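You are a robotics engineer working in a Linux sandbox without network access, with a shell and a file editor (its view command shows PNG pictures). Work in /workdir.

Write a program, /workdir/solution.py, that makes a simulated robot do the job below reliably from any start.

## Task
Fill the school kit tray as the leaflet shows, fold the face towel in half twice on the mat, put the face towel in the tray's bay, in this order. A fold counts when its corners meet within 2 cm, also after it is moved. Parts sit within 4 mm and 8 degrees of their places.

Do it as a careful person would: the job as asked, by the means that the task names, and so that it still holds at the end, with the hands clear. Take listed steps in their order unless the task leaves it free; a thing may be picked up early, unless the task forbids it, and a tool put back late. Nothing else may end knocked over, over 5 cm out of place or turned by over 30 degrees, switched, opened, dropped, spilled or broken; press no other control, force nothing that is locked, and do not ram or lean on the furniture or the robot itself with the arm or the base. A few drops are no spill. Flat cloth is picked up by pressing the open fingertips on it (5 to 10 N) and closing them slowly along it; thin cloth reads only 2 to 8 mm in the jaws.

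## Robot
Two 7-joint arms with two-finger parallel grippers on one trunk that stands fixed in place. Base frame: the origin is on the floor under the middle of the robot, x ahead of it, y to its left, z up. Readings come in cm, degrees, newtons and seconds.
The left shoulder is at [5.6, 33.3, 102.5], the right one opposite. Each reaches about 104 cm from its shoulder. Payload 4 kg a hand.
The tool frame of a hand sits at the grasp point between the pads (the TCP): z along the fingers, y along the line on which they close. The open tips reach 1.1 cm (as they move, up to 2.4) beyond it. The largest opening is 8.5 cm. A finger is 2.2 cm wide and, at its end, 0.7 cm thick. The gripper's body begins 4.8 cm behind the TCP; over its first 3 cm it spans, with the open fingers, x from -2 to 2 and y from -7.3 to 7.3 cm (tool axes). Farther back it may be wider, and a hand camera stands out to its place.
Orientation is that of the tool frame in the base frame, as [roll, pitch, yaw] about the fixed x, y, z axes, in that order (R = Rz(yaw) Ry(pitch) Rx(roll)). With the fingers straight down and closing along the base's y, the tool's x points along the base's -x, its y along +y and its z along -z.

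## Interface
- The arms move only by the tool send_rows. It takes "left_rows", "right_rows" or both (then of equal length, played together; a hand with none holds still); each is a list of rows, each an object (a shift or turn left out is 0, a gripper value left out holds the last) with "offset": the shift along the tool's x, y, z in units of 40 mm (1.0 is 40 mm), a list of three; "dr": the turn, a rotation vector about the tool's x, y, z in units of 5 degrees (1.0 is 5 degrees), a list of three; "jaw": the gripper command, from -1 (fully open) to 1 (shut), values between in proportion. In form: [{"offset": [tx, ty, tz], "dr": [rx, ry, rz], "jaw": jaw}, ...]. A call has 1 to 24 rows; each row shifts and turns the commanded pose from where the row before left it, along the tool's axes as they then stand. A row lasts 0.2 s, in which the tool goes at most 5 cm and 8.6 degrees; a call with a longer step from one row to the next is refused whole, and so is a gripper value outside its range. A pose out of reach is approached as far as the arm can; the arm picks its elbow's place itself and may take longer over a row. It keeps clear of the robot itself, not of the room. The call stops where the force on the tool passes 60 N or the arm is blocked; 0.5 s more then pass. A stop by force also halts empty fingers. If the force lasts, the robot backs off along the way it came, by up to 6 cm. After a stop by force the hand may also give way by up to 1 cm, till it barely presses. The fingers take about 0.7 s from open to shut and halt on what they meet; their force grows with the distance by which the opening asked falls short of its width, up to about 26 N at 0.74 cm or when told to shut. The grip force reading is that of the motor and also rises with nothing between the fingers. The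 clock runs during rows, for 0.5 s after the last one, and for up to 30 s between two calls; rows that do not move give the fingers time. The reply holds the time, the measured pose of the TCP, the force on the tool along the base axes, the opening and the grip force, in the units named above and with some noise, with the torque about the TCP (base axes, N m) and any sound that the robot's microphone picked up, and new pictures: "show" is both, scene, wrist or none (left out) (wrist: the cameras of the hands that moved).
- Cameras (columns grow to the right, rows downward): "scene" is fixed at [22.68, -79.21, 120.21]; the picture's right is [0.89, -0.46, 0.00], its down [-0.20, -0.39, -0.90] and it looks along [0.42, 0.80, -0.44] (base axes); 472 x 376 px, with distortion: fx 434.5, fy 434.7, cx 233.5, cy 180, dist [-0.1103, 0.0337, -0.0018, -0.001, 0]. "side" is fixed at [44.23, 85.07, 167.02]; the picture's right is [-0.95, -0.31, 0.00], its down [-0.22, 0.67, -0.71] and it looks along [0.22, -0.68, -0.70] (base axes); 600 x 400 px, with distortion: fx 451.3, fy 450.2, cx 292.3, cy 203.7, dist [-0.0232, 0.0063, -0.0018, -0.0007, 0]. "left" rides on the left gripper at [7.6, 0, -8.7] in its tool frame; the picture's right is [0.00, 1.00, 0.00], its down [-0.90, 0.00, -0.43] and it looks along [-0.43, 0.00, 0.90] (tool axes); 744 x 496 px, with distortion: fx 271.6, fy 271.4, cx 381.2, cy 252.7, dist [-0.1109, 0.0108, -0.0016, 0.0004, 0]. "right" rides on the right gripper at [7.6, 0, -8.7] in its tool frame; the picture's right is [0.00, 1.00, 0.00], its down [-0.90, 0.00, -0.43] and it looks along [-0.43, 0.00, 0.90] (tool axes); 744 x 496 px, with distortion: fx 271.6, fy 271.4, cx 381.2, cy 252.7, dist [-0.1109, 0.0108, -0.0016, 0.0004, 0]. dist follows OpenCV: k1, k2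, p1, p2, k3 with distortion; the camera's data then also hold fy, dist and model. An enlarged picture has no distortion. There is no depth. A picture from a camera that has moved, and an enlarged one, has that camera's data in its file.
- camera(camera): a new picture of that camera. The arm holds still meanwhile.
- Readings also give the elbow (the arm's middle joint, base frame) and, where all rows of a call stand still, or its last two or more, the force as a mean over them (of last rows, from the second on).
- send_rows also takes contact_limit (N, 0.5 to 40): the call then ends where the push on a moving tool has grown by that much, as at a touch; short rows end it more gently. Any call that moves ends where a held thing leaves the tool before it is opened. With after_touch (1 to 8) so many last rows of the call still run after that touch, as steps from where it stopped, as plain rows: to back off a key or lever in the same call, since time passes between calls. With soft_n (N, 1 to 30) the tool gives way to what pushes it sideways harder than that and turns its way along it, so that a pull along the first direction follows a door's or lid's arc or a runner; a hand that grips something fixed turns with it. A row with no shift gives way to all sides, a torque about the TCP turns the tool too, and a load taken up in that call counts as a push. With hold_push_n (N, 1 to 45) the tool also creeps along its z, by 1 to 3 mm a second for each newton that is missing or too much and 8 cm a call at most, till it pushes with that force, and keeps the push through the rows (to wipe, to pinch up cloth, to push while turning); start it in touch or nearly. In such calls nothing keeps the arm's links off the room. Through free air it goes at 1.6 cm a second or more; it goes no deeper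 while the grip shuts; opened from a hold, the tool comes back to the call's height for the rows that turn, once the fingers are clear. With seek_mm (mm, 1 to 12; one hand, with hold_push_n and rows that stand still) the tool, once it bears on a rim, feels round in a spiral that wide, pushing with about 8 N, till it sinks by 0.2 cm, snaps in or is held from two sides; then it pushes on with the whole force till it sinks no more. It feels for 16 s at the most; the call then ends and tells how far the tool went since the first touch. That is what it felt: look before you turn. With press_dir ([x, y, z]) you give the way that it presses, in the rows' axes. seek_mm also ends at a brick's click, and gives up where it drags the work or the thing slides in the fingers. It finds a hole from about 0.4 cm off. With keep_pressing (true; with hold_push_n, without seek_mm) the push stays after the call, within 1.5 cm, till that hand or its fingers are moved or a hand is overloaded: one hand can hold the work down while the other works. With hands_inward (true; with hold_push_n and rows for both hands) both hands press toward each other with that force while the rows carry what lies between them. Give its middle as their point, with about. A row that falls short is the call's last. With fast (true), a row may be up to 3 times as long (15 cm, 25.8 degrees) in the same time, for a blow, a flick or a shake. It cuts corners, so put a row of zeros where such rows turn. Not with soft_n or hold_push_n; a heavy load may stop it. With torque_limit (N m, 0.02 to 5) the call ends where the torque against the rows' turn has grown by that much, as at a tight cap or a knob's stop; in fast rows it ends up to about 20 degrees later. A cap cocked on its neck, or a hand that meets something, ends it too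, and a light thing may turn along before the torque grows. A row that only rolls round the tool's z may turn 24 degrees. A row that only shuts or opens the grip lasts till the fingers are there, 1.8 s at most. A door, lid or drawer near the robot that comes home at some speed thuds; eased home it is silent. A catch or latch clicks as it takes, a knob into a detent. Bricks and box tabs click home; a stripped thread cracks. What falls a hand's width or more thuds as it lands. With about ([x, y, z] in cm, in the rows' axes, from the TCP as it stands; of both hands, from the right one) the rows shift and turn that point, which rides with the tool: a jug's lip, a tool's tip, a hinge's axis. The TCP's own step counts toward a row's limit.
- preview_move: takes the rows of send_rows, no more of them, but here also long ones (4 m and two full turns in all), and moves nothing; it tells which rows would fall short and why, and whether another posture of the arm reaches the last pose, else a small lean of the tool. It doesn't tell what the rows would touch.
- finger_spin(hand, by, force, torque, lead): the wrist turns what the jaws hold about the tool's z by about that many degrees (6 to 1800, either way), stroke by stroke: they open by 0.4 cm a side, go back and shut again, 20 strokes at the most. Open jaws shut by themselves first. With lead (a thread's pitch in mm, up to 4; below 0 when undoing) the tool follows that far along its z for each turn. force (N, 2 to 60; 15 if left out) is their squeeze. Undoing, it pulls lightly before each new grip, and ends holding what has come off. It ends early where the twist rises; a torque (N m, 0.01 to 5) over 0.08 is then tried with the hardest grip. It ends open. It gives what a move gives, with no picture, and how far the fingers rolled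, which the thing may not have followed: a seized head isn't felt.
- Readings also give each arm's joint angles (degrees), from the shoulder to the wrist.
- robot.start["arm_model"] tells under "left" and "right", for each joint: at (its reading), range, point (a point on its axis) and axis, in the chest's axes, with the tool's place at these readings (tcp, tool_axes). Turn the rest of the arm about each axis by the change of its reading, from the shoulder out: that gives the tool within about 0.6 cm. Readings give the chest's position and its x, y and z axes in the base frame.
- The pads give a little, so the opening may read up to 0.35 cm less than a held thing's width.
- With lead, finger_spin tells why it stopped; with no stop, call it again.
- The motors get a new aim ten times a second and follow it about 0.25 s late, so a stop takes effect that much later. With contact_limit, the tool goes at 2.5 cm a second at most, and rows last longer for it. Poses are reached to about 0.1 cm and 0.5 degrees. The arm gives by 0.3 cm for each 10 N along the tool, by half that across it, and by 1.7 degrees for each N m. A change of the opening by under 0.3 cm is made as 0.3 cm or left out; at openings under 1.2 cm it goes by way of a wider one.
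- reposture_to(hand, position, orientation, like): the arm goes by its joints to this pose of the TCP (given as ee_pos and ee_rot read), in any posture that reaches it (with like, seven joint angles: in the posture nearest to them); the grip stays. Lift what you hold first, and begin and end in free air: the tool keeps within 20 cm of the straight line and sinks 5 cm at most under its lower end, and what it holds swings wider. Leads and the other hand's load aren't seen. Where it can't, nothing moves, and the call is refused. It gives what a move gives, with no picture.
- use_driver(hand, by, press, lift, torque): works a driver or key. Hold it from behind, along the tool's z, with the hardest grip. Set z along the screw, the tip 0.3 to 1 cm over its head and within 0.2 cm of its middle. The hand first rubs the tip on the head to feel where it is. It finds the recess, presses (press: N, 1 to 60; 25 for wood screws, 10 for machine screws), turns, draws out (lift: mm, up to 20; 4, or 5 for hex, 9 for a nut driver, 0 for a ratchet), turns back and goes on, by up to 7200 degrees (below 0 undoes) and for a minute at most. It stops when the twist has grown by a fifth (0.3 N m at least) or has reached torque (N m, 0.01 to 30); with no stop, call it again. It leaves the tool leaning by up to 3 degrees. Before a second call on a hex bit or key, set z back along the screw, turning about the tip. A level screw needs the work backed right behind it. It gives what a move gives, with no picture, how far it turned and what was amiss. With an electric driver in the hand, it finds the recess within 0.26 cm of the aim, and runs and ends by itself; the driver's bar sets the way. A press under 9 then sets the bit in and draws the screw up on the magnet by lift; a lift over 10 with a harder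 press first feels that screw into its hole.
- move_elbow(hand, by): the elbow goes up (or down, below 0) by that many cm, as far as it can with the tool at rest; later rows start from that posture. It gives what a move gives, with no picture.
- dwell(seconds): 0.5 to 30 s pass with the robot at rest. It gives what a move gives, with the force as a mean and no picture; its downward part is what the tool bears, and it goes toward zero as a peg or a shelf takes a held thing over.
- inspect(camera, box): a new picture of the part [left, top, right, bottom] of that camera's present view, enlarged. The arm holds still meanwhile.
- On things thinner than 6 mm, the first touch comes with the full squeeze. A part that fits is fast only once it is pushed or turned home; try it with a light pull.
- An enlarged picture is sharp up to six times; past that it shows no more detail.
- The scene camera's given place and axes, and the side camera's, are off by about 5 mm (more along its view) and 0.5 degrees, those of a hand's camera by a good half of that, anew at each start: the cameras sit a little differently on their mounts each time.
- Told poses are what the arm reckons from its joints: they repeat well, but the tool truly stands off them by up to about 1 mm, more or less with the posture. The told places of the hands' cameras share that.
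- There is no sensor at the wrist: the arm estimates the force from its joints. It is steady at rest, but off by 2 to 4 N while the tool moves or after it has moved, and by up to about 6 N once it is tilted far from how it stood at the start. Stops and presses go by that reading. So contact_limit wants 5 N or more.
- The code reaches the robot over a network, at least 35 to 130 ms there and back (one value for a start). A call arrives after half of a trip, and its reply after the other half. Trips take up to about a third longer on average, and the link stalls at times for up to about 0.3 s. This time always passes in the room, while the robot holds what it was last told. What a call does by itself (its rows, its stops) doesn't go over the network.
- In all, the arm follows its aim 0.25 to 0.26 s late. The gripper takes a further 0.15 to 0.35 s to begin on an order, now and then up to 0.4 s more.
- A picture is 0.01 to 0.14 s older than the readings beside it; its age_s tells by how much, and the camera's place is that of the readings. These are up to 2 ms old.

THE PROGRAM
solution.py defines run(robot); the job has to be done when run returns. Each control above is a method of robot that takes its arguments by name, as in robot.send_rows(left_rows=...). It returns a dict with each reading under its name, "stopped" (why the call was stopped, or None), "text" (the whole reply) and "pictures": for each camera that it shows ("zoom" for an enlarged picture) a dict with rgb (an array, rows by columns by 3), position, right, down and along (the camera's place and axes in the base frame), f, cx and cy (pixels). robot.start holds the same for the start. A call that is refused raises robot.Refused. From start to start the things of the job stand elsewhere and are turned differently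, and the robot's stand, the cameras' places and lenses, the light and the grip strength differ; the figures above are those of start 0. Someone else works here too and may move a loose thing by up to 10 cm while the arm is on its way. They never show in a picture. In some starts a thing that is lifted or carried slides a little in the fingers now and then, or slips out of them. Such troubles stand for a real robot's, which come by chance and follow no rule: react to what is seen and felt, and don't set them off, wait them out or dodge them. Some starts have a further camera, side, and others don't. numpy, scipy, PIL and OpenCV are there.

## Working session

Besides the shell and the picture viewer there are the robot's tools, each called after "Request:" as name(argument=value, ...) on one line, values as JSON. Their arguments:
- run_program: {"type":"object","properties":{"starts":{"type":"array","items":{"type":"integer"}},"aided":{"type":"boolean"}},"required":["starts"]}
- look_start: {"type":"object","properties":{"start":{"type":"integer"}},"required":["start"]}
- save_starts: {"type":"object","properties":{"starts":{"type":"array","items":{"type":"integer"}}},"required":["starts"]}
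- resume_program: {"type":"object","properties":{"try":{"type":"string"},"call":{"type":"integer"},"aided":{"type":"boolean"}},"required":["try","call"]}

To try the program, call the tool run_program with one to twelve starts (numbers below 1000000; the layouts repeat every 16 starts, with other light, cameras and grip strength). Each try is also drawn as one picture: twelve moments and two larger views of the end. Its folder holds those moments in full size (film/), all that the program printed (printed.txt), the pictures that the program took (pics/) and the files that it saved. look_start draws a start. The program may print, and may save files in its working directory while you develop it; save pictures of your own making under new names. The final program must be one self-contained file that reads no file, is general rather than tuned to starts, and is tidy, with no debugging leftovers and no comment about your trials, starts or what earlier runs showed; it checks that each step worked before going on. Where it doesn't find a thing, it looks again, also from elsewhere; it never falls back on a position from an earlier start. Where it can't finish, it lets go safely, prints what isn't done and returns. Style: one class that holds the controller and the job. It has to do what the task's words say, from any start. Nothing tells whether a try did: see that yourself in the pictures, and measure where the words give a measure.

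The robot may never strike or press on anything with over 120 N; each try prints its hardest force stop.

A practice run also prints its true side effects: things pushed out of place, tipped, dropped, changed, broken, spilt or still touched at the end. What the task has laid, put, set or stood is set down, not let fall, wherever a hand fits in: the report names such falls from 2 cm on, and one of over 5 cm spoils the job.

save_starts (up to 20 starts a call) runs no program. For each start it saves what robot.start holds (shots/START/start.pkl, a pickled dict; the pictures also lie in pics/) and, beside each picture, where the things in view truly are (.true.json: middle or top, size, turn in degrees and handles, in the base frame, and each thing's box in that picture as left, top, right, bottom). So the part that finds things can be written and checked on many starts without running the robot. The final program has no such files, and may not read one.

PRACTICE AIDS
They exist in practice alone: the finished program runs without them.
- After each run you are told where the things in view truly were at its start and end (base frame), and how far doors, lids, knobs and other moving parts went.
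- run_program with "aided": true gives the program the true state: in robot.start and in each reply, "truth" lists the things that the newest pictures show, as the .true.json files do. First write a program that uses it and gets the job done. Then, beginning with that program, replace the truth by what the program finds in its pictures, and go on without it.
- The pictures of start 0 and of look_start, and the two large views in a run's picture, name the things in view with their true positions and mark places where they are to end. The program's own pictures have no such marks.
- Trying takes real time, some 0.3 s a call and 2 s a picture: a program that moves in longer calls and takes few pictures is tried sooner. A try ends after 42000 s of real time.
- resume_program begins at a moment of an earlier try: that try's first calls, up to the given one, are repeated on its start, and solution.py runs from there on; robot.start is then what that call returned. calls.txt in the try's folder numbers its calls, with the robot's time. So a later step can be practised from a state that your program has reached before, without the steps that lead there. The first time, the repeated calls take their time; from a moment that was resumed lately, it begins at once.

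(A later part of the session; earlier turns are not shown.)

View /workdir/v/m.png

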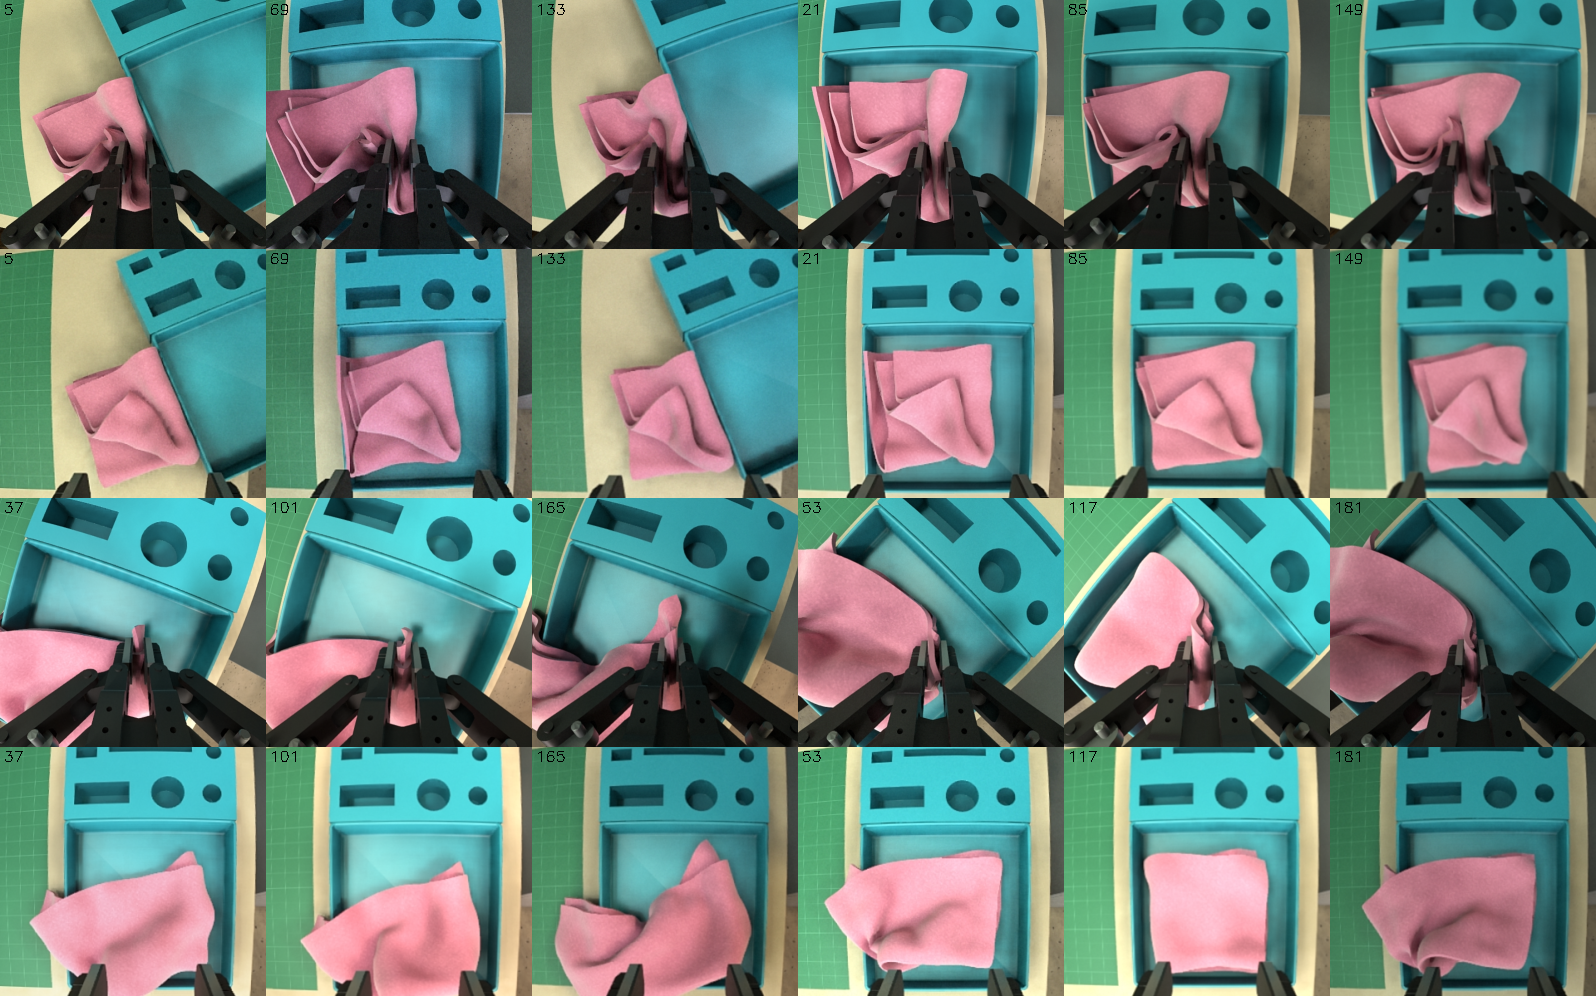

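```bash
cd /workdir; ls; echo; cat core.py; echo ------; cat e1.py
```

```text
base.py
core.py
dump.py
e1.py
geo.py
hand.py
mont.py
pics
runs
shots
solution.py
start0
tw.py
v

import numpy as np, cv2, pickle, time, builtins
from scipy.spatial.transform import Rotation as Rot
np.set_printoptions(suppress=True, precision=2, linewidth=200)
_log = open('log.txt', 'w')
def log(*a): builtins.print(*a, file=_log, flush=True)
UP = np.array([0., 0, 1]); TABLE = 73.0; WRIST = 30.95
HANDS = ('left', 'right')
def turn(axis, deg): return Rot.from_rotvec(np.radians(deg) * np.asarray(axis, float)).as_matrix()
def rz(deg): return turn(UP, deg)
def heading(v): return np.degrees(np.arctan2(v[1], v[0]))
def flat(v):
    v = np.array([v[0], v[1], 0.]); return v / np.linalg.norm(v)
def at(p, z): return np.array([p[0], p[1], z])
def wrap(a, period=360.): return (a + period / 2) % period - period / 2
def tool(az, lean=0.): return rz(az) @ turn([0, 1, 0], -lean) @ np.diag([1., -1, -1])
def jaw(w): return float(np.clip(1 - w / 4.25, -1, 1))
def tip(w): return 2.4 - 5.715 * (1 - np.sqrt(1 - ((w / 2 - .52) / 5.715) ** 2))
def tcp_for(contact, R, w):
    return contact - R[:, 2] * (tip(w) - .5) + R[:, 0] * .6 * np.clip(R[2, 0] * 4, -1, 1) + .5 * UP
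def polyline(pts, step):
    pts = np.array(pts, float); d = np.r_[0, np.cumsum(np.linalg.norm(np.diff(pts[:, :3], axis=0), axis=1))]
    ss = np.linspace(0, d[-1], int(d[-1] / step) + 2)[1:]
    return np.stack([np.interp(ss, d, c) for c in pts.T], 1)
class Core:
    def __init__(self, robot):
        self.robot = robot; self.state = dict(robot.start); self.ncall = 0
        self.shoulder = {'left': np.array([6, 33, 102.5]), 'right': np.array([6, -33, 102.5])}
    def call(self, control, **args):
        reply = getattr(self.robot, control)(**args); self.ncall += 1
        self.state.update(reply); return reply
    def pose(self, h):
        return np.array(self.state[h + '_ee_pos'], float), Rot.from_euler('xyz', self.state[h + '_ee_rot'], degrees=True).as_matrix()
    def width(self, h): return self.state[h + '_grip_width']
    def roll(self, h, p, R):
        d = flat(p - WRIST * R[:, 2] - self.shoulder[h]) @ R
        return np.degrees(np.arctan2(-d[1], d[0]))
    def between(self, h, a, b):
        (p0, R0), (p1, R1) = a, b
        n = np.cross(R0[:, 2], R1[:, 2]); swing = np.degrees(np.arctan2(np.linalg.norm(n), R0[:, 2] @ R1[:, 2])); n = n / max(np.linalg.norm(n), 1e-12)
        twist = heading((turn(n, swing) @ R0).T @ R1[:, 0]); want = self.roll(h, p1, R1) - self.roll(h, p0, R0)
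        twist = want + wrap(twist - want)
        return (lambda t: (p0 + t * (p1 - p0), turn(n, swing * t) @ R0 @ rz(twist * t))), np.linalg.norm(p1 - p0), np.hypot(swing, twist)
    def follow(self, paths, step=4.5, width=None, tag='', **opt):
        last = {h: self.pose(h) for h in paths}; rows = {h: [] for h in paths}
        for goals in zip(*paths.values()):
            legs = {h: self.between(h, last[h], g) for h, g in zip(paths, goals)}
            n = int(max(max(1, np.ceil(d / step), np.ceil(a / 8)) for _, d, a in legs.values()))
            for h, (leg, _, _) in legs.items():
                for i in range(1, n + 1):
                    (p0, R0), (p, R) = last[h], leg(i / n)
                    rows[h].append({'offset': ((p - p0) @ R0 / 4).tolist(), 'dr': (Rot.from_matrix(R0.T @ R).as_rotvec(degrees=True) / 5).tolist()})
                    last[h] = p, R
        if width is not None:
            for r in rows.values(): r[0]['jaw'] = jaw(width)
        for i in range(0, len(next(iter(rows.values()))), 24):
            r = self.call('send_rows', **{h + '_rows': v[i:i + 24] for h, v in rows.items()}, **opt)
            if r['stopped'] or 'out of reach' in r['text']: break
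        for h in paths: self.rep(h, *last[h], tag)
    def rep(self, h, p=None, R=None, tag=''):
        s = self.state; p1, R1 = self.pose(h)
        e = '' if p is None else f'err {p1 - p} {Rot.from_matrix(R1 @ R.T).as_rotvec(degrees=True)}'
        extra = [l for l in s['text'].split('\n') if not l.startswith(('left_', 'right_', 'time', 'chest')) and 'joints allow' not in l]
        log(self.ncall, tag, h, p1, e, 'F', s[h + '_contact_force'], 'w', s[h + '_grip_width'], 'q', np.round(s[h + '_joint angles']).astype(int).tolist(), 't', s['time'], s['stopped'] or '', *extra)
    def move(self, goals, **k): self.follow({h: [(np.array(p, float), R)] for h, (p, R) in goals.items()}, **k)
    def unwind(self):
        rows = {}
        for h in HANDS:
            m = self.robot.start['arm_model'][h]; j7 = self.state[h + '_joint angles'][6] * np.sign(np.dot(m['axis'][6], m['tool_axes'][2]))
            rows[h + '_rows'] = [{'dr': [0, 0, -j7 / 8 / 5]}] * 8
        self.call('send_rows', **rows)
        for h in HANDS: self.rep(h, tag='unwind'); self.elbow_up(h)
    def elbow_up(self, h):
        p, R = self.pose(h); S = self.shoulder[h]; a = p - WRIST * R[:, 2] - S; a /= np.linalg.norm(a)
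        e = np.array(self.state[h + '_elbow']) - S; c = (e @ a) * a
        gain = c[2] + np.linalg.norm(e - c) * np.hypot(a[0], a[1]) - e[2]
        if gain > 3:
            try: self.call('move_elbow', hand=h, by=float(gain - .3))
            except self.robot.Refused as x: log('refused', x)
            self.rep(h, tag='elbow %.1f' % gain)
    def truth(self, name): return next((t for t in self.state.get('truth', []) if t['name'] == name), None)
    def zoom(self, cam, P, half=70, name=None):
        p = self.robot.start['pictures'][cam]
        if cam in HANDS:
            t, R = self.pose(cam); d = (np.array(P) - t) @ R - [7.6, 0, -8.7]; c = np.array([[0, 1, 0], [-.9, 0, -.43], [-.43, 0, .9]]) @ d
        else:
            d = np.array(P) - p['position']; c = np.array([d @ p['right'], d @ p['down'], d @ p['along']])
        n = c[:2] / c[2]; r2 = n @ n; n = n * (1 + p['dist'][0] * r2 + p['dist'][1] * r2 * r2)
        H, W = p['rgb'].shape[:2]; hv = half * H / W
        u = np.clip(p['cx'] + p['f'] * n[0], half, W - half); v = np.clip(p['cy'] + p['f'] * n[1], hv, H - hv)
        r = self.call('inspect', camera=cam, box=[int(u - half), int(v - hv), int(u + half), int(v + hv)])
        return r['pictures']['zoom']
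    def towel(self, tag=''):
        t = self.truth('face towel'); log(self.ncall, tag, 'towel', t['own_corners'], t['top_z'], t['lies_open']); return np.array(t['own_corners'])
    def pinch(self, goals, w, F=7, n=4, top=.6):
        self.move({h: (tcp_for(at(c, TABLE + top + 3), R, w), R) for h, (c, R) in goals.items()}, width=w)
        self.move({h: (tcp_for(at(c, TABLE + top), R, w), R) for h, (c, R) in goals.items()})
        rows = [{}] * 3 + [{'jaw': jaw(x)} for x in np.linspace(w, 0, n + 1)[1:]]
        R = next(iter(goals.values()))[1]
        self.call('send_rows', **{h + '_rows': rows for h in goals}, hold_push_n=F, press_dir=(-R[2]).tolist())
        for h in goals: self.rep(h, tag='pinch')
    def carry(self, pts, grips, step=1.8, tag=''):
        P = polyline(pts, step)
        self.follow({h: [(tcp_for(p + o, R, 0), R) for p in P] for h, (o, R) in grips.items()}, tag=tag)
    def release(self, hs, w=3, up=4, wipe=None):
        self.call('send_rows', **{h + '_rows': [{'jaw': jaw(w)}] for h in hs})
        if wipe is not None: self.move({h: (self.pose(h)[0] + wipe, self.pose(h)[1]) for h in hs}, step=1.2)
        self.move({h: (self.pose(h)[0] + up * UP, self.pose(h)[1]) for h in hs}, step=1.4)
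def variant(robot):
    return {23.54: 0, 43.54: 1, 25.8: 2, 10.72: 3, 22.21: 4, 11.4: 5, 24.43: 6, -13.49: 7, 20.09: 8, 37.03: 9, 13.79: 10, 42.46: 11}[float(robot.start['pictures']['scene']['position'][0])]
------
Z = lambda k: UP * (TABLE + k)
X, Y = np.array([1., 0, 0]), np.array([0, 1., 0])
def fold1(b, mat, under, shift, wipe, iv=1.2, iu=1.6, w=4.5, slack=.1):
    C = b.towel('start')
    ev = flat(C[0] - C[1]); L = 30.2; eu = np.cross(ev, UP); az = heading(eu)
    sg = {'left': 1, 'right': -1}
    c0 = {'left': C[0] + iu * eu - iv * ev, 'right': C[1] + iu * eu + iv * ev}
    b.pinch({h: (c0[h], tool(az - 90 * sg[h], 10)) for h in sg}, w)
    grips = {h: (np.array([0, sg[h] * (L / 2 - iv + slack), 0]), tool(-90 * sg[h], 10)) for h in sg}
    x0, y0, _ = (c0['left'] + c0['right']) / 2; y = mat[1]
    if under:
        b.carry([[x0, y0, 73.2], [x0 + 2, y0, 80], [58, y, 97], [55, y, 103.5], [58, y, 101.5], [72, y, 86], [67, y, 82]], grips, 2.2)
        b.call('camera', camera='right')
        C = b.towel('half'); x1 = (C[2, 0] + C[3, 0]) / 2 + iu + 1.2; y1 = (C[2, 1] + C[3, 1]) / 2 + shift
        b.carry([[67, y, 82], [x1 + 3, y1, 78.5], [x1 + 1, y1, 76], [x1, y1, 74.5]], grips, 1.4)
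        b.release(sg, wipe=-5 * X if wipe else None)
    else:
        b.carry([[x0, y0, 73.2], [x0 - 1, y0, 78], [51, y, 86], [56, y, 86], [60, y, 83]], grips)
        b.call('camera', camera='right')
        C = b.towel('half'); x1 = (C[2, 0] + C[3, 0]) / 2 - 4.2; y1 = (C[2, 1] + C[3, 1]) / 2 + shift
        b.carry([[60, y, 83], [x1 - 4, y1, 79.5], [x1 - 1.5, y1, 77], [x1, y1, 74.5]], grips, 1.4)
        b.release(sg, wipe=5 * X if wipe else None)
    b.move({h: ([60, y + sg[h] * 16, 88], tool(-45 * sg[h], 15)) for h in sg})
    b.call('camera', camera='left')
    C = b.towel('f1'); print('U' if under else 'O', 'wipe', wipe, 'f1', (C[0] - C[3]).round(1), (C[1] - C[2]).round(1), end=' ')
    return C
def run(robot):
    b = Core(robot); t0 = time.time(); var = variant(robot); mat = np.array(b.truth('mat')['top'])
    b.unwind()
    T = var % 4; k = var // 4; s = 1 if T < 2 else -1
    C = fold1(b, mat, 0, 1.3 * s, 0)
    A = at((C[0] + C[3]) / 2, 0); B = at((C[1] + C[2]) / 2, 0); w = 4.5; pos = 5.5
    ev = flat(A - B); eu = np.cross(ev, UP); az = heading(eu); ins = w / 2 - .65; d = s * ev; D = s * Y
    h = 'left'; c = (B if s > 0 else A) + ins * d - pos * eu
    b.move({'right': ([52, -35, 95], tool(0, 10)), 'left': ([60, mat[1] + 12, 92], tool(0, 20))})
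    b.move({'left': (c + Z(10), tool(az, 20))})
    b.pinch({h: (c, tool(az, 20))}, w, top=1.1); g = {h: (0, tool(az, 20))}
    b.carry([c + Z(.5), c + .5 * d + Z(5), c + 6 * d + Z(10.5), c + 12 * d + Z(12), c + 15 * d + Z(10)], g)
    b.call('camera', camera=h)
    C = b.towel('half'); e = at((C[0] + C[3]) / 2 if s > 0 else (C[1] + C[2]) / 2, 0) - (2 * ins + .3) * d - pos * eu
    b.carry([c + 15 * d + Z(10), e - 3.5 * d + Z(7), e - 1.2 * d + Z(4.5), e + Z(2.5)], g, 1.4)
    b.release([h], 3.5)
    b.move({'left': (at(e, 96), tool(0, 20))})
    b.move({'left': ([50, 45, 98], tool(0, 10)), 'right': (at(e - 8 * d - 3 * X, 88), tool(az, 25))})
    b.call('camera', camera='right')
    C = b.towel('f2'); K = at(C.mean(0), 0)
    bay = at(b.truth("tray's bay")['top'], 0); h = 'right'
    if T < 2:
        w = 8.4; off = [.8, 1.8, 0.0][k]; c = K - 7.2 * eu - (14.6 - w / 2 + off) * ev; R = tool(az, 20); R1 = tool(0, 20); hi = [5.5, 9][T]
        b.pinch({h: (c, R)}, w, top=2.2, F=10, n=4); g = {h: (0, R1)}
        b.call('camera', camera='right'); b.towel('pinched')
        o = bay - off * Y
        b.carry([c + Z(1), c - 1.5 * Y + Z(hi), o + 14 * Y + Z(hi), o + 6 * Y + Z(hi), o + 2.5 * Y + Z(4), o + Y + Z(2), o - .5 * Y + Z(1.6)], g, 1.6)
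        b.call('camera', camera='right'); b.towel('laid')
        p, R = b.pose(h); b.move({h: (p - 2.5 * Y + .6 * UP, R)}, width=7, step=.6)
    else:
        w = [6.5, 8.4, 7.5][k]
        if T == 2: c = K - 1.8 * eu + (w / 2 - 1) * ev; R = tool(az, 25); R1 = tool(20, 20)
        else: c = K - (w / 2 - .5) * flat(eu - ev); R = tool(az + 45, 20); R1 = tool(45, 20)
        b.pinch({h: (c, R)}, w, top=2.2, F=10, n=4); g = {h: (0, R1)}
        b.call('camera', camera='right'); b.towel('pinched')
        q = flat(X - Y); o = bay + (10.3 - (w - 1)) * q
        b.carry([c + Z(1), c + Z(6), c - 6 * q + Z(16), c - 8 * q + Z(20)], g, 2)
        b.call('camera', camera='scene'); b.towel('lifted')
        b.carry([c - 8 * q + Z(20), o - 15 * q + Z(20)], g, 3)
        b.carry([o - 15 * q + Z(20), o - 13 * q + Z(15), o - 3 * q + Z(4), o - q + Z(2), o + Z(1.6)], g, 1.6)
        b.call('camera', camera='right'); b.towel('laid')
        p, R = b.pose(h); b.move({h: (p + 1.5 * q + .6 * UP, R)}, width=5, step=.4)
    b.move({h: (b.pose(h)[0] + 6 * UP, R1)}, step=1.5)
    b.move({'right': ([60, bay[1], 92], tool(0, 20))})
    b.call('camera', camera='right')
    C = b.towel('end'); print('T', T, k, round(time.time() - t0))
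```

```bash
cd /workdir; cat base.py | head -150; echo -----; cat geo.py; echo ----; cat tw.py; echo; cat mont.py; cat dump.py
```

```text
import numpy as np, cv2, pickle, time
from scipy.spatial.transform import Rotation as Rot
np.set_printoptions(suppress=True, precision=2, linewidth=160)

def rz(a): return Rot.from_euler('z', a, degrees=True).as_matrix()
def ry(a): return Rot.from_euler('y', a, degrees=True).as_matrix()
def rx(a): return Rot.from_euler('x', a, degrees=True).as_matrix()
def tool(az, lean=0.0, spin=0.0):
    """fingers lean toward azimuth az; spin 0: camera on the far/upper side, closing across"""
    return rz(az) @ ry(-lean) @ np.diag([1., -1, -1]) @ rz(spin)

class Arm:
    def __init__(s, m, chest):
        s.at = np.radians(m['at']); s.lim = np.radians(m['range'])
        s.pt = np.array(m['point']) + chest; s.ax = np.array(m['axis']); s.ax /= np.linalg.norm(s.ax, axis=1)[:, None]
        s.tcp = np.array(m['tcp']) + chest
        s.R = Rot.from_matrix(np.array(m['tool_axes']).T).as_matrix()
    def fk(s, q):
        R = np.eye(3); t = np.zeros(3); P = []; A = []
        Rs = Rot.from_rotvec(s.ax * (q - s.at)[:, None]).as_matrix()
        for i in range(7):
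            P.append(R @ s.pt[i] + t); A.append(R @ s.ax[i])
            t = t + R @ (s.pt[i] - Rs[i] @ s.pt[i]); R = R @ Rs[i]
        return R @ s.tcp + t, R @ s.R, np.array(P), np.array(A)
    def ik(s, p, R, q, it=60):
        q = q.copy()
        for _ in range(it):
            pp, RR, P, A = s.fk(q)
            e = np.r_[p - pp, 30 * Rot.from_matrix(R @ RR.T).as_rotvec()]
            if np.linalg.norm(e) < 0.02: return q
            J = np.vstack([np.cross(A, pp - P).T, 30 * A.T])
            dq = J.T @ np.linalg.solve(J @ J.T + 4 * np.eye(6), e)
            q = np.clip(q + dq * min(1, 0.4 / np.abs(dq).max()), s.lim[:, 0] + .02, s.lim[:, 1] - .02)
        return None

class B:
    def __init__(s, robot, model=None):
        s.r = robot; s.last = robot.start; s.n = 0
        m = robot.start.get('arm_model')
        if m: s.arm = {h: Arm(m[h], np.array(robot.start['chest position'])) for h in ('left', 'right')}
    def pose(s, h):
        return np.array(s.last[h + '_ee_pos'], float), Rot.from_euler('xyz', s.last[h + '_ee_rot'], degrees=True).as_matrix()
    def rows(s, p0, R0, p1, R1, step=4.5, dstep=8.0, n=None):
        rv = Rot.from_matrix(R0.T @ R1).as_rotvec()
        if n is None:
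            n = int(max(1, np.ceil(np.linalg.norm(p1 - p0) / step), np.ceil(np.degrees(np.linalg.norm(rv)) / dstep)))
        out = []; R = R0
        for i in range(n):
            out.append({'offset': (R.T @ (p1 - p0) / n / 4).tolist(), 'dr': (np.degrees(rv) / n / 5).tolist()})
            R = R @ Rot.from_rotvec(rv / n).as_matrix()
        return out
    def rep(s, h, p=None, R=None, tag=''):
        p1, R1 = s.pose(h)
        e = '' if p is None else f'err {p1 - p} {np.degrees(Rot.from_matrix(R1 @ R.T).as_rotvec())}'
        extra = [l for l in s.last['text'].split('\n') if not l.startswith(('left_', 'right_', 'time', 'chest')) and 'joints allow' not in l]
        print(tag, h, 'at', p1, e, 'F', s.last[h + '_contact_force'], 'w', s.last[h+'_grip_width'], s.last[h+'_grip_force'], 'q', np.round(s.last[h + '_joint angles']).astype(int).tolist(), 't', s.last['time'], s.last['stopped'] or '', *extra)
    def move(s, h, p, R=None, jaw=None, step=4.5, dstep=8.0, **kw):
        p0, R0 = s.pose(h)
        if R is None: R = R0
        p = np.array(p, float)
        rows = s.rows(p0, R0, p, R, step, dstep)
        if jaw is not None: rows[0]['jaw'] = jaw
        while rows:
            s.last = s.r.send_rows(**{h + '_rows': rows[:24]}, **kw); rows = rows[24:]
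            if s.last['stopped']: break
        s.rep(h, p, R)
        return s.last
    def path(s, paths, **kw):
        """paths: {hand: [(p,R),...]} one row per pose"""
        rows = {}
        for h, ps in paths.items():
            p0, R0 = s.pose(h); rows[h] = []
            for p, R in ps:
                rows[h] += s.rows(p0, R0, np.array(p), R, n=1); p0, R0 = np.array(p), R
        n = len(next(iter(rows.values())))
        for i in range(0, n, 24):
            s.last = s.r.send_rows(**{h + '_rows': r[i:i + 24] for h, r in rows.items()}, **kw)
            if s.last['stopped']: break
        for h, ps in paths.items(): s.rep(h, *ps[-1])
    def repost(s, h, p, R):
        a = s.arm[h]; p = np.array(p, float)
        q = np.radians(s.last[h + '_joint angles']); best = None
        for j7 in (-2, -1, 0, 1, 2):
            q[6] = j7
            qq = a.ik(p, R, q)
            if qq is not None and (best is None or abs(qq[6]) < abs(best[6])): best = qq
        s.last = s.r.reposture_to(hand=h, position=p.tolist(), orientation=Rot.from_matrix(R).as_euler('xyz', degrees=True).tolist(), like=np.degrees(best).tolist())
        s.rep(h, p, R, 'repost')
    def jaw(s, h, j):
        s.last = s.r.send_rows(**{h + '_rows': [{'jaw': j}]}); s.rep(h, tag=f'jaw {j}'); return s.last
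    def save(s, name, obj):
        pickle.dump(obj, open(name + '.pkl', 'wb'))
    def pic(s, cam, name=None):
        r = s.r.camera(camera=cam); s.last = {**s.last, **r}
        if name: s.save(name, r)
        return r['pictures'][cam]
    def zoom(s, cam, box, name=None):
        r = s.r.inspect(camera=cam, box=[int(v) for v in box]); s.last = {**s.last, **r}
        if name: s.save(name, r)
        return r['pictures']['zoom']
    def truth(s, name):
        return next((t for t in s.last.get('truth', []) if t['name'] == name), None)
def px(p, P):
    d = np.array(P) - p['position']
    return np.array([p['cx'] + p['f'] * d @ p['right'] / (d @ p['along']), p['cy'] + p['f'] * d @ p['down'] / (d @ p['along'])])
def jv(w): return float(np.clip(1 - w / 4.25, -1, 1))
def tip(w): return 2.4 - 5.715 * (1 - np.sqrt(1 - ((w / 2 - .52) / 5.715) ** 2))
def look(b, P, cam='side', half=70):
    p = b.r.start['pictures'][cam]
    u, v = px(p, P); k = p['rgb'].shape[0] / p['rgb'].shape[1]
    b.zoom(cam, [u - half, v - half * k, u + half, v + half * k])
    t = b.truth('face towel')
    if t: print('   towel', t['own_corners'], t['top_z'], t['lies_open'], {k: v for k, v in t.items() if k not in ('name', 'centre', 'corners', 'own_corners', 'top_z', 'lies_open')})
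    return t
def pinch(b, h, P, R, w=4.0, F=7, n=8):
    P = np.array(P, float)
    b.move(h, P - R[:, 2] * (tip(w) + 4), R, jaw=jv(w))
    b.move(h, P - R[:, 2] * (tip(w) + 0.3), R)
    rows = [{}] * 4 + [{'jaw': jv(x)} for x in np.linspace(w, 0, n + 1)[1:]] + [{}] * 2
    b.last = b.r.send_rows(**{h + '_rows': rows}, hold_push_n=F); b.rep(h, tag='pinch')
def tcp_for(contact, R, w):
    """TCP that puts the lowest part of the fingertips on `contact`"""
    s = np.clip(R[2, 0] * 4, -1, 1)
    return np.array(contact) - R[:, 2] * (tip(w) - .5) + R[:, 0] * .6 * s + np.array([0, 0, .5])
def both(b, goals, jaw=None, step=4.5, **kw):
    n = max(len(b.rows(*b.pose(h), *g, step)) for h, g in goals.items())
    rows = {h + '_rows': b.rows(*b.pose(h), *g, n=n) for h, g in goals.items()}
    if jaw is not None:
        for r in rows.values(): r[0]['jaw'] = jaw
    for i in range(0, n, 24):
        b.last = b.r.send_rows(**{k: r[i:i + 24] for k, r in rows.items()}, **kw)
    if b.last['stopped'] or 'out of reach' in b.last['text']:
        for h, g in goals.items(): b.rep(h, *g, '!!')
def pinch2(b, goals, w, F=7, n=4, top=73.6):
    both(b, {h: (tcp_for([*c[:2], top + 3], R, w), R) for h, (c, R) in goals.items()}, jaw=jv(w))
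    both(b, {h: (tcp_for([*c[:2], top], R, w), R) for h, (c, R) in goals.items()})
    rows = [{}] * 3 + [{'jaw': jv(x)} for x in np.linspace(w, 0, n + 1)[1:]]
    R = next(iter(goals.values()))[1]
    b.last = b.r.send_rows(**{h + '_rows': rows for h in goals}, hold_push_n=F, press_dir=(R.T @ [0, 0, -1]).tolist())
    for h in goals: b.rep(h, tag='pinch')
def corners(b):
    return np.array(b.truth('face towel')['own_corners'])

def variant(robot):
    return {23.54: 0, 43.54: 1, 25.8: 2, 10.72: 3, 22.21: 4, 11.4: 5, 24.43: 6, -13.49: 7, 20.09: 8, 37.03: 9, 13.79: 10, 42.46: 11}[float(robot.start['pictures']['scene']['position'][0])]
_log = open('log.txt', 'w'); say = print
def print(*a): say(*a, file=_log, flush=True)
def unit(v):
    v = np.array(v, float)[:3].copy(); v[2:] = 0; return v / np.linalg.norm(v)
def polyline(pts, step):
-----
import numpy as np, cv2, pickle
def ray(p,uv):
    uv=np.atleast_2d(np.array(uv,float))
    K=np.array([[p['f'],0,p['cx']],[0,p.get('fy',p['f']),p['cy']],[0,0,1]])
    n=cv2.undistortPoints(uv[:,None],K,np.array(p.get('dist',np.zeros(5)),float))[:,0]
    return n[:,:1]*p['right']+n[:,1:]*p['down']+p['along']
def onz(p,uv,z):
    d=ray(p,uv); return p['position']+d*((z-p['position'][2])/d[:,2:])
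def proj(p,P):
    d=np.atleast_2d(P)-p['position']
    c=np.stack([d@p['right'],d@p['down'],d@p['along']],1)
    K=np.array([[p['f'],0,p['cx']],[0,p.get('fy',p['f']),p['cy']],[0,0,1]])
    return cv2.projectPoints(c,np.zeros(3),np.zeros(3),K,np.array(p.get('dist',np.zeros(5)),float))[0][:,0]
def ortho(p,x0,x1,y0,y1,z,res):
    xs=np.arange(x1,x0,-res);ys=np.arange(y1,y0,-res)
    X,Y=np.meshgrid(xs,ys,indexing='ij')
    uv=proj(p,np.stack([X.ravel(),Y.ravel(),np.full(X.size,z)],1)).reshape(X.shape+(2,)).astype(np.float32)
    return cv2.remap(p['rgb'],uv[...,0],uv[...,1],cv2.INTER_LINEAR)
----
import sys,re,ast,numpy as np
np.set_printoptions(suppress=True,precision=1,linewidth=200)
for d in sys.argv[1:]:
    print(d)
    for l in open(d+'/log.txt'):
        m=re.match(r'(\d+) (\S+) towel (\[\[.*\]\]) (\S+) (\S+)',l)
        if m and m[2] not in('start','half','f1'):
            C=np.array(ast.literal_eval(m[3])); D=np.linalg.norm(C[:,None,:2]-C[None,:,:2],axis=2).max()
            print('  %-8s'%m[2],' '.join('%5.1f%5.1f%5.1f |'%(*(c-C.mean(0))[:2],c[2]-73) for c in C),'max %.1f'%D,m[4],m[5])
        if ' pinch ' in l: print('   ',l.split(' F ')[0].split()[2],re.search(r'w \S+',l)[0],end='')
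        if 'reach' in l or 'left the' in l: print('   !!',l[:40],l[-150:])

import sys,cv2,numpy as np
# mont.py out ncols width [rot] files...
out=sys.argv[1];nc=int(sys.argv[2]);w=int(sys.argv[3]);fs=sys.argv[4:]
rot=False
if fs[0]=='rot': rot=True; fs=fs[1:]
ims=[]
for f in fs:
    im=cv2.imread(f)
    if rot: im=im[::-1,::-1].copy()
    im=cv2.resize(im,(w,int(round(w*im.shape[0]/im.shape[1]))),interpolation=cv2.INTER_AREA)
    cv2.putText(im,'/'.join(f.split('/')[1::2])[:-4],(3,14),0,0.45,(0,255,255),1)
    ims.append(im)
h=max(i.shape[0] for i in ims)
ims=[np.pad(i,((0,h-i.shape[0]),(0,0),(0,0))) for i in ims]
while len(ims)%nc: ims.append(np.zeros_like(ims[0]))
cv2.imwrite(out,np.vstack([np.hstack(ims[i:i+nc]) for i in range(0,len(ims),nc)]))
import json,glob,pickle,sys
for s in map(int,sys.argv[1:]):
    d=pickle.load(open(f'shots/{s}/start.pkl','rb'))
    T={}
    for f in glob.glob(f'shots/{s}/pics/*.true.json'):
        for t in json.load(open(f))['things']: T[t['name']]=t
    print('=====',s,list(d['pictures']),'L',d['left_ee_pos'],d['left_ee_rot'],'R',d['right_ee_pos'],d['right_ee_rot'],'chest',d['chest position'],'scene',d['pictures']['scene']['position'])
    for n,t in T.items():
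        print('  ',n,{k:v for k,v in t.items() if k not in('name','box','own_corners','lies_open')})
```

View /workdir/start0/pics/000_side.png

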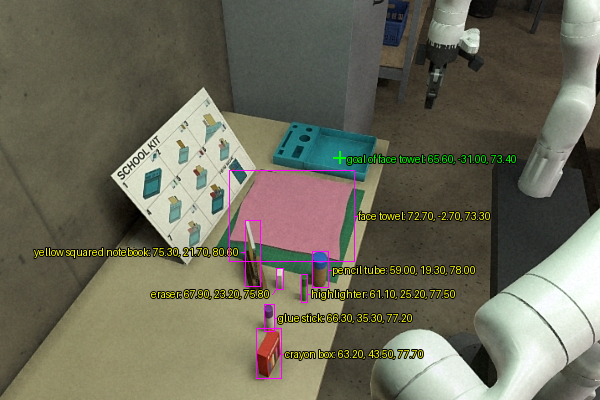

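```bash
cd /workdir; python dump.py 0 2; ls runs; ls v | head -50; cat hand.py | head -40
```

```text
===== 0 ['scene', 'right', 'left', 'side'] L [37.81, 68.07, 100.9] [-180.0, -0.1, -179.9] R [42.01, -18.69, 107.58] [179.8, 0.1, 180.0] chest [-0.01, -0.0, 102.47] scene [ 22.68 -79.21 120.21]
   crayon box {'centre': [63.2, 43.5, 77.7], 'size': [6.1, 2.3, 9.5], 'yaw': 84.0, 'tilt': 0, 'foot_top_z': [73.0, 82.5]}
   yellow squared notebook {'centre': [75.3, 21.7, 80.6], 'size': [9.4, 14.6, 0.7], 'yaw': -58.0, 'tilt': 90, 'foot_top_z': [73.3, 87.9]}
   eraser {'centre': [67.9, 23.2, 75.8], 'size': [2.2, 1.3, 5.6], 'yaw': -79.0, 'tilt': 0, 'foot_top_z': [73.0, 78.6]}
   pencil tube {'centre': [59.0, 19.3, 78.0], 'size': [3.6, 3.6, 10.0], 'yaw': -161.0, 'tilt': 0, 'foot_top_z': [73.0, 83.0]}
   glue stick {'centre': [66.3, 35.3, 77.2], 'size': [2.0, 2.0, 8.5], 'yaw': -83.0, 'tilt': 0, 'foot_top_z': [73.0, 81.5]}
   highlighter {'centre': [61.1, 25.2, 77.5], 'size': [1.6, 1.6, 9.0], 'yaw': -78.0, 'tilt': 0, 'foot_top_z': [73.0, 82.0]}
   face towel {'centre': [72.7, -2.7, 73.3], 'corners': [[85.9, 13.8, 73.6], [55.6, 11.4, 73.3], [58.6, -18.7, 73.4], [88.8, -16.3, 73.3]], 'top_z': 73.6}
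   mat {'top': [71.6, 0.5, 73.0], 'size': [36.0, 34.0], 'yaw': -90.0}
   tray's bay {'top': [65.6, -31.0, 73.4], 'size': [19.2, 19.2], 'yaw': -90.0}
   tall riser {'centre': [18.0, 85.5, 79.0], 'size': [10.1, 3.0, 6.0], 'yaw': 0.0, 'tilt': 0, 'foot_top_z': [76.0, 82.0]}
   purple notebook pack {'centre': [17.5, 93.5, 83.9], 'size': [10.0, 3.0, 14.7], 'yaw': 0.0, 'tilt': 0, 'foot_top_z': [76.6, 91.3]}
   blue notebook pack {'centre': [17.5, 99.5, 83.9], 'size': [10.0, 3.0, 14.7], 'yaw': 0.0, 'tilt': 0, 'foot_top_z': [76.6, 91.3]}
===== 2 ['scene', 'right', 'left', 'side'] L [16.81, 66.24, 105.57] [-180.0, 0.0, 179.9] R [37.64, 0.17, 107.64] [180.0, 0.0, -180.0] chest [0.01, -0.01, 102.47] scene [ 98.03 -32.76 122.16]
   crayon box {'centre': [32.7, 72.0, 77.7], 'size': [6.1, 2.3, 9.5], 'yaw': 179.0, 'tilt': 0, 'foot_top_z': [73.0, 82.5]}
   yellow squared notebook {'centre': [51.5, 68.9, 80.6], 'size': [9.4, 14.6, 0.7], 'yaw': -42.0, 'tilt': 90, 'foot_top_z': [73.3, 87.9]}
   eraser {'centre': [28.1, 68.3, 75.8], 'size': [2.2, 1.3, 5.6], 'yaw': -66.0, 'tilt': 0, 'foot_top_z': [73.0, 78.6]}
   pencil tube {'centre': [36.0, 51.7, 78.0], 'size': [3.6, 3.6, 10.0], 'yaw': -53.0, 'tilt': 0, 'foot_top_z': [73.0, 83.0]}
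   glue stick {'centre': [25.9, 58.4, 77.2], 'size': [2.0, 2.0, 8.5], 'yaw': -82.0, 'tilt': 0, 'foot_top_z': [73.0, 81.5]}
   highlighter {'centre': [30.2, 62.4, 77.5], 'size': [1.6, 1.6, 9.0], 'yaw': -19.0, 'tilt': 0, 'foot_top_z': [73.0, 82.0]}
   face towel {'centre': [55.1, 44.1, 73.3], 'corners': [[53.8, 64.8, 74.0], [32.9, 43.3, 73.3], [55.1, 22.8, 73.4], [76.1, 44.7, 73.3]], 'top_z': 74.0}
   mat {'top': [57.4, 43.9, 73.0], 'size': [36.0, 34.0], 'yaw': -45.0}
   tray's bay {'top': [75.4, 17.4, 73.4], 'size': [19.2, 19.2], 'yaw': -45.0}
002_start0
003_start0
004_start0
005_start0
006_start5
007_start1
007_start13
007_start14
007_start5
009_start101
009_start117
009_start21
009_start37
009_start5
009_start53
009_start69
009_start85
010_start101
010_start117
010_start21
010_start37
010_start5
010_start53
010_start69
010_start85
011_start101
011_start117
011_start133
011_start149
011_start165
011_start181
011_start21
011_start37
011_start5
011_start53
011_start69
011_start85
012_start101
012_start117
012_start133
012_start149
012_start165
012_start181
012_start21
012_start37
012_start5
012_start53
012_start69
012_start85
013_start101
013_start117
013_start133
013_start149
013_start165
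013_start181
013_start21
013_start37
013_start5
013_start53
013_start69
013_start85
all_left.png
all_right.png
all_scene.png
m.png
m2.png
from geo import *
def plane(p,o,a,b,ra,rb,res):
    A,Bq=np.meshgrid(np.arange(*ra,res),np.arange(rb[1],rb[0],-res))
    P=o+A.reshape(-1,1)*a+Bq.reshape(-1,1)*b
    uv=proj(p,P).reshape(A.shape+(2,)).astype(np.float32)
    im=cv2.remap(p['rgb'],uv[...,0],uv[...,1],cv2.INTER_LINEAR)
    im=(255*(im/255.)**0.55).astype(np.uint8)[:,:,::-1].copy()
    for k in range(int(ra[0]),int(ra[1])+1):
        x=int((k-ra[0])/res); 
        for m in range(int(rb[0]),int(rb[1])+1):
            y=int((rb[1]-m)/res); cv2.circle(im,(x,y),1,(0,0,255) if k and m else (0,255,0),-1)
        if k%2==0: cv2.putText(im,str(k),(x-5,im.shape[0]-4),0,0.4,(0,255,255))
    for m in range(int(rb[0]),int(rb[1])+1,2): cv2.putText(im,str(m),(2,int((rb[1]-m)/res)+4),0,0.4,(0,255,255))
    return im
L=lambda n:pickle.load(open(f'runs/005_start0/{n}.pkl','rb'))['pictures']['zoom']
o=np.array([60,-15,100.]);ex=np.array([1.,0,0]);ez=np.array([0,0,1.])
cv2.imwrite('v/m.png',np.hstack([plane(L(n),o,ex,ez,(-12,14),(-4,26),0.03) for n in('side_open','front_open')]))
o[2]=99.85
ims=[plane(L(n),o,ex,ez,(-8,8),(-4,10),0.033) for n in['front_%s'%j for j in (-1,-0.5,0,0.25,0.5,0.75,1)]+['side_closed']]
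cv2.imwrite('v/m2.png',np.vstack([np.hstack(ims[:4]),np.hstack(ims[4:])]))
```

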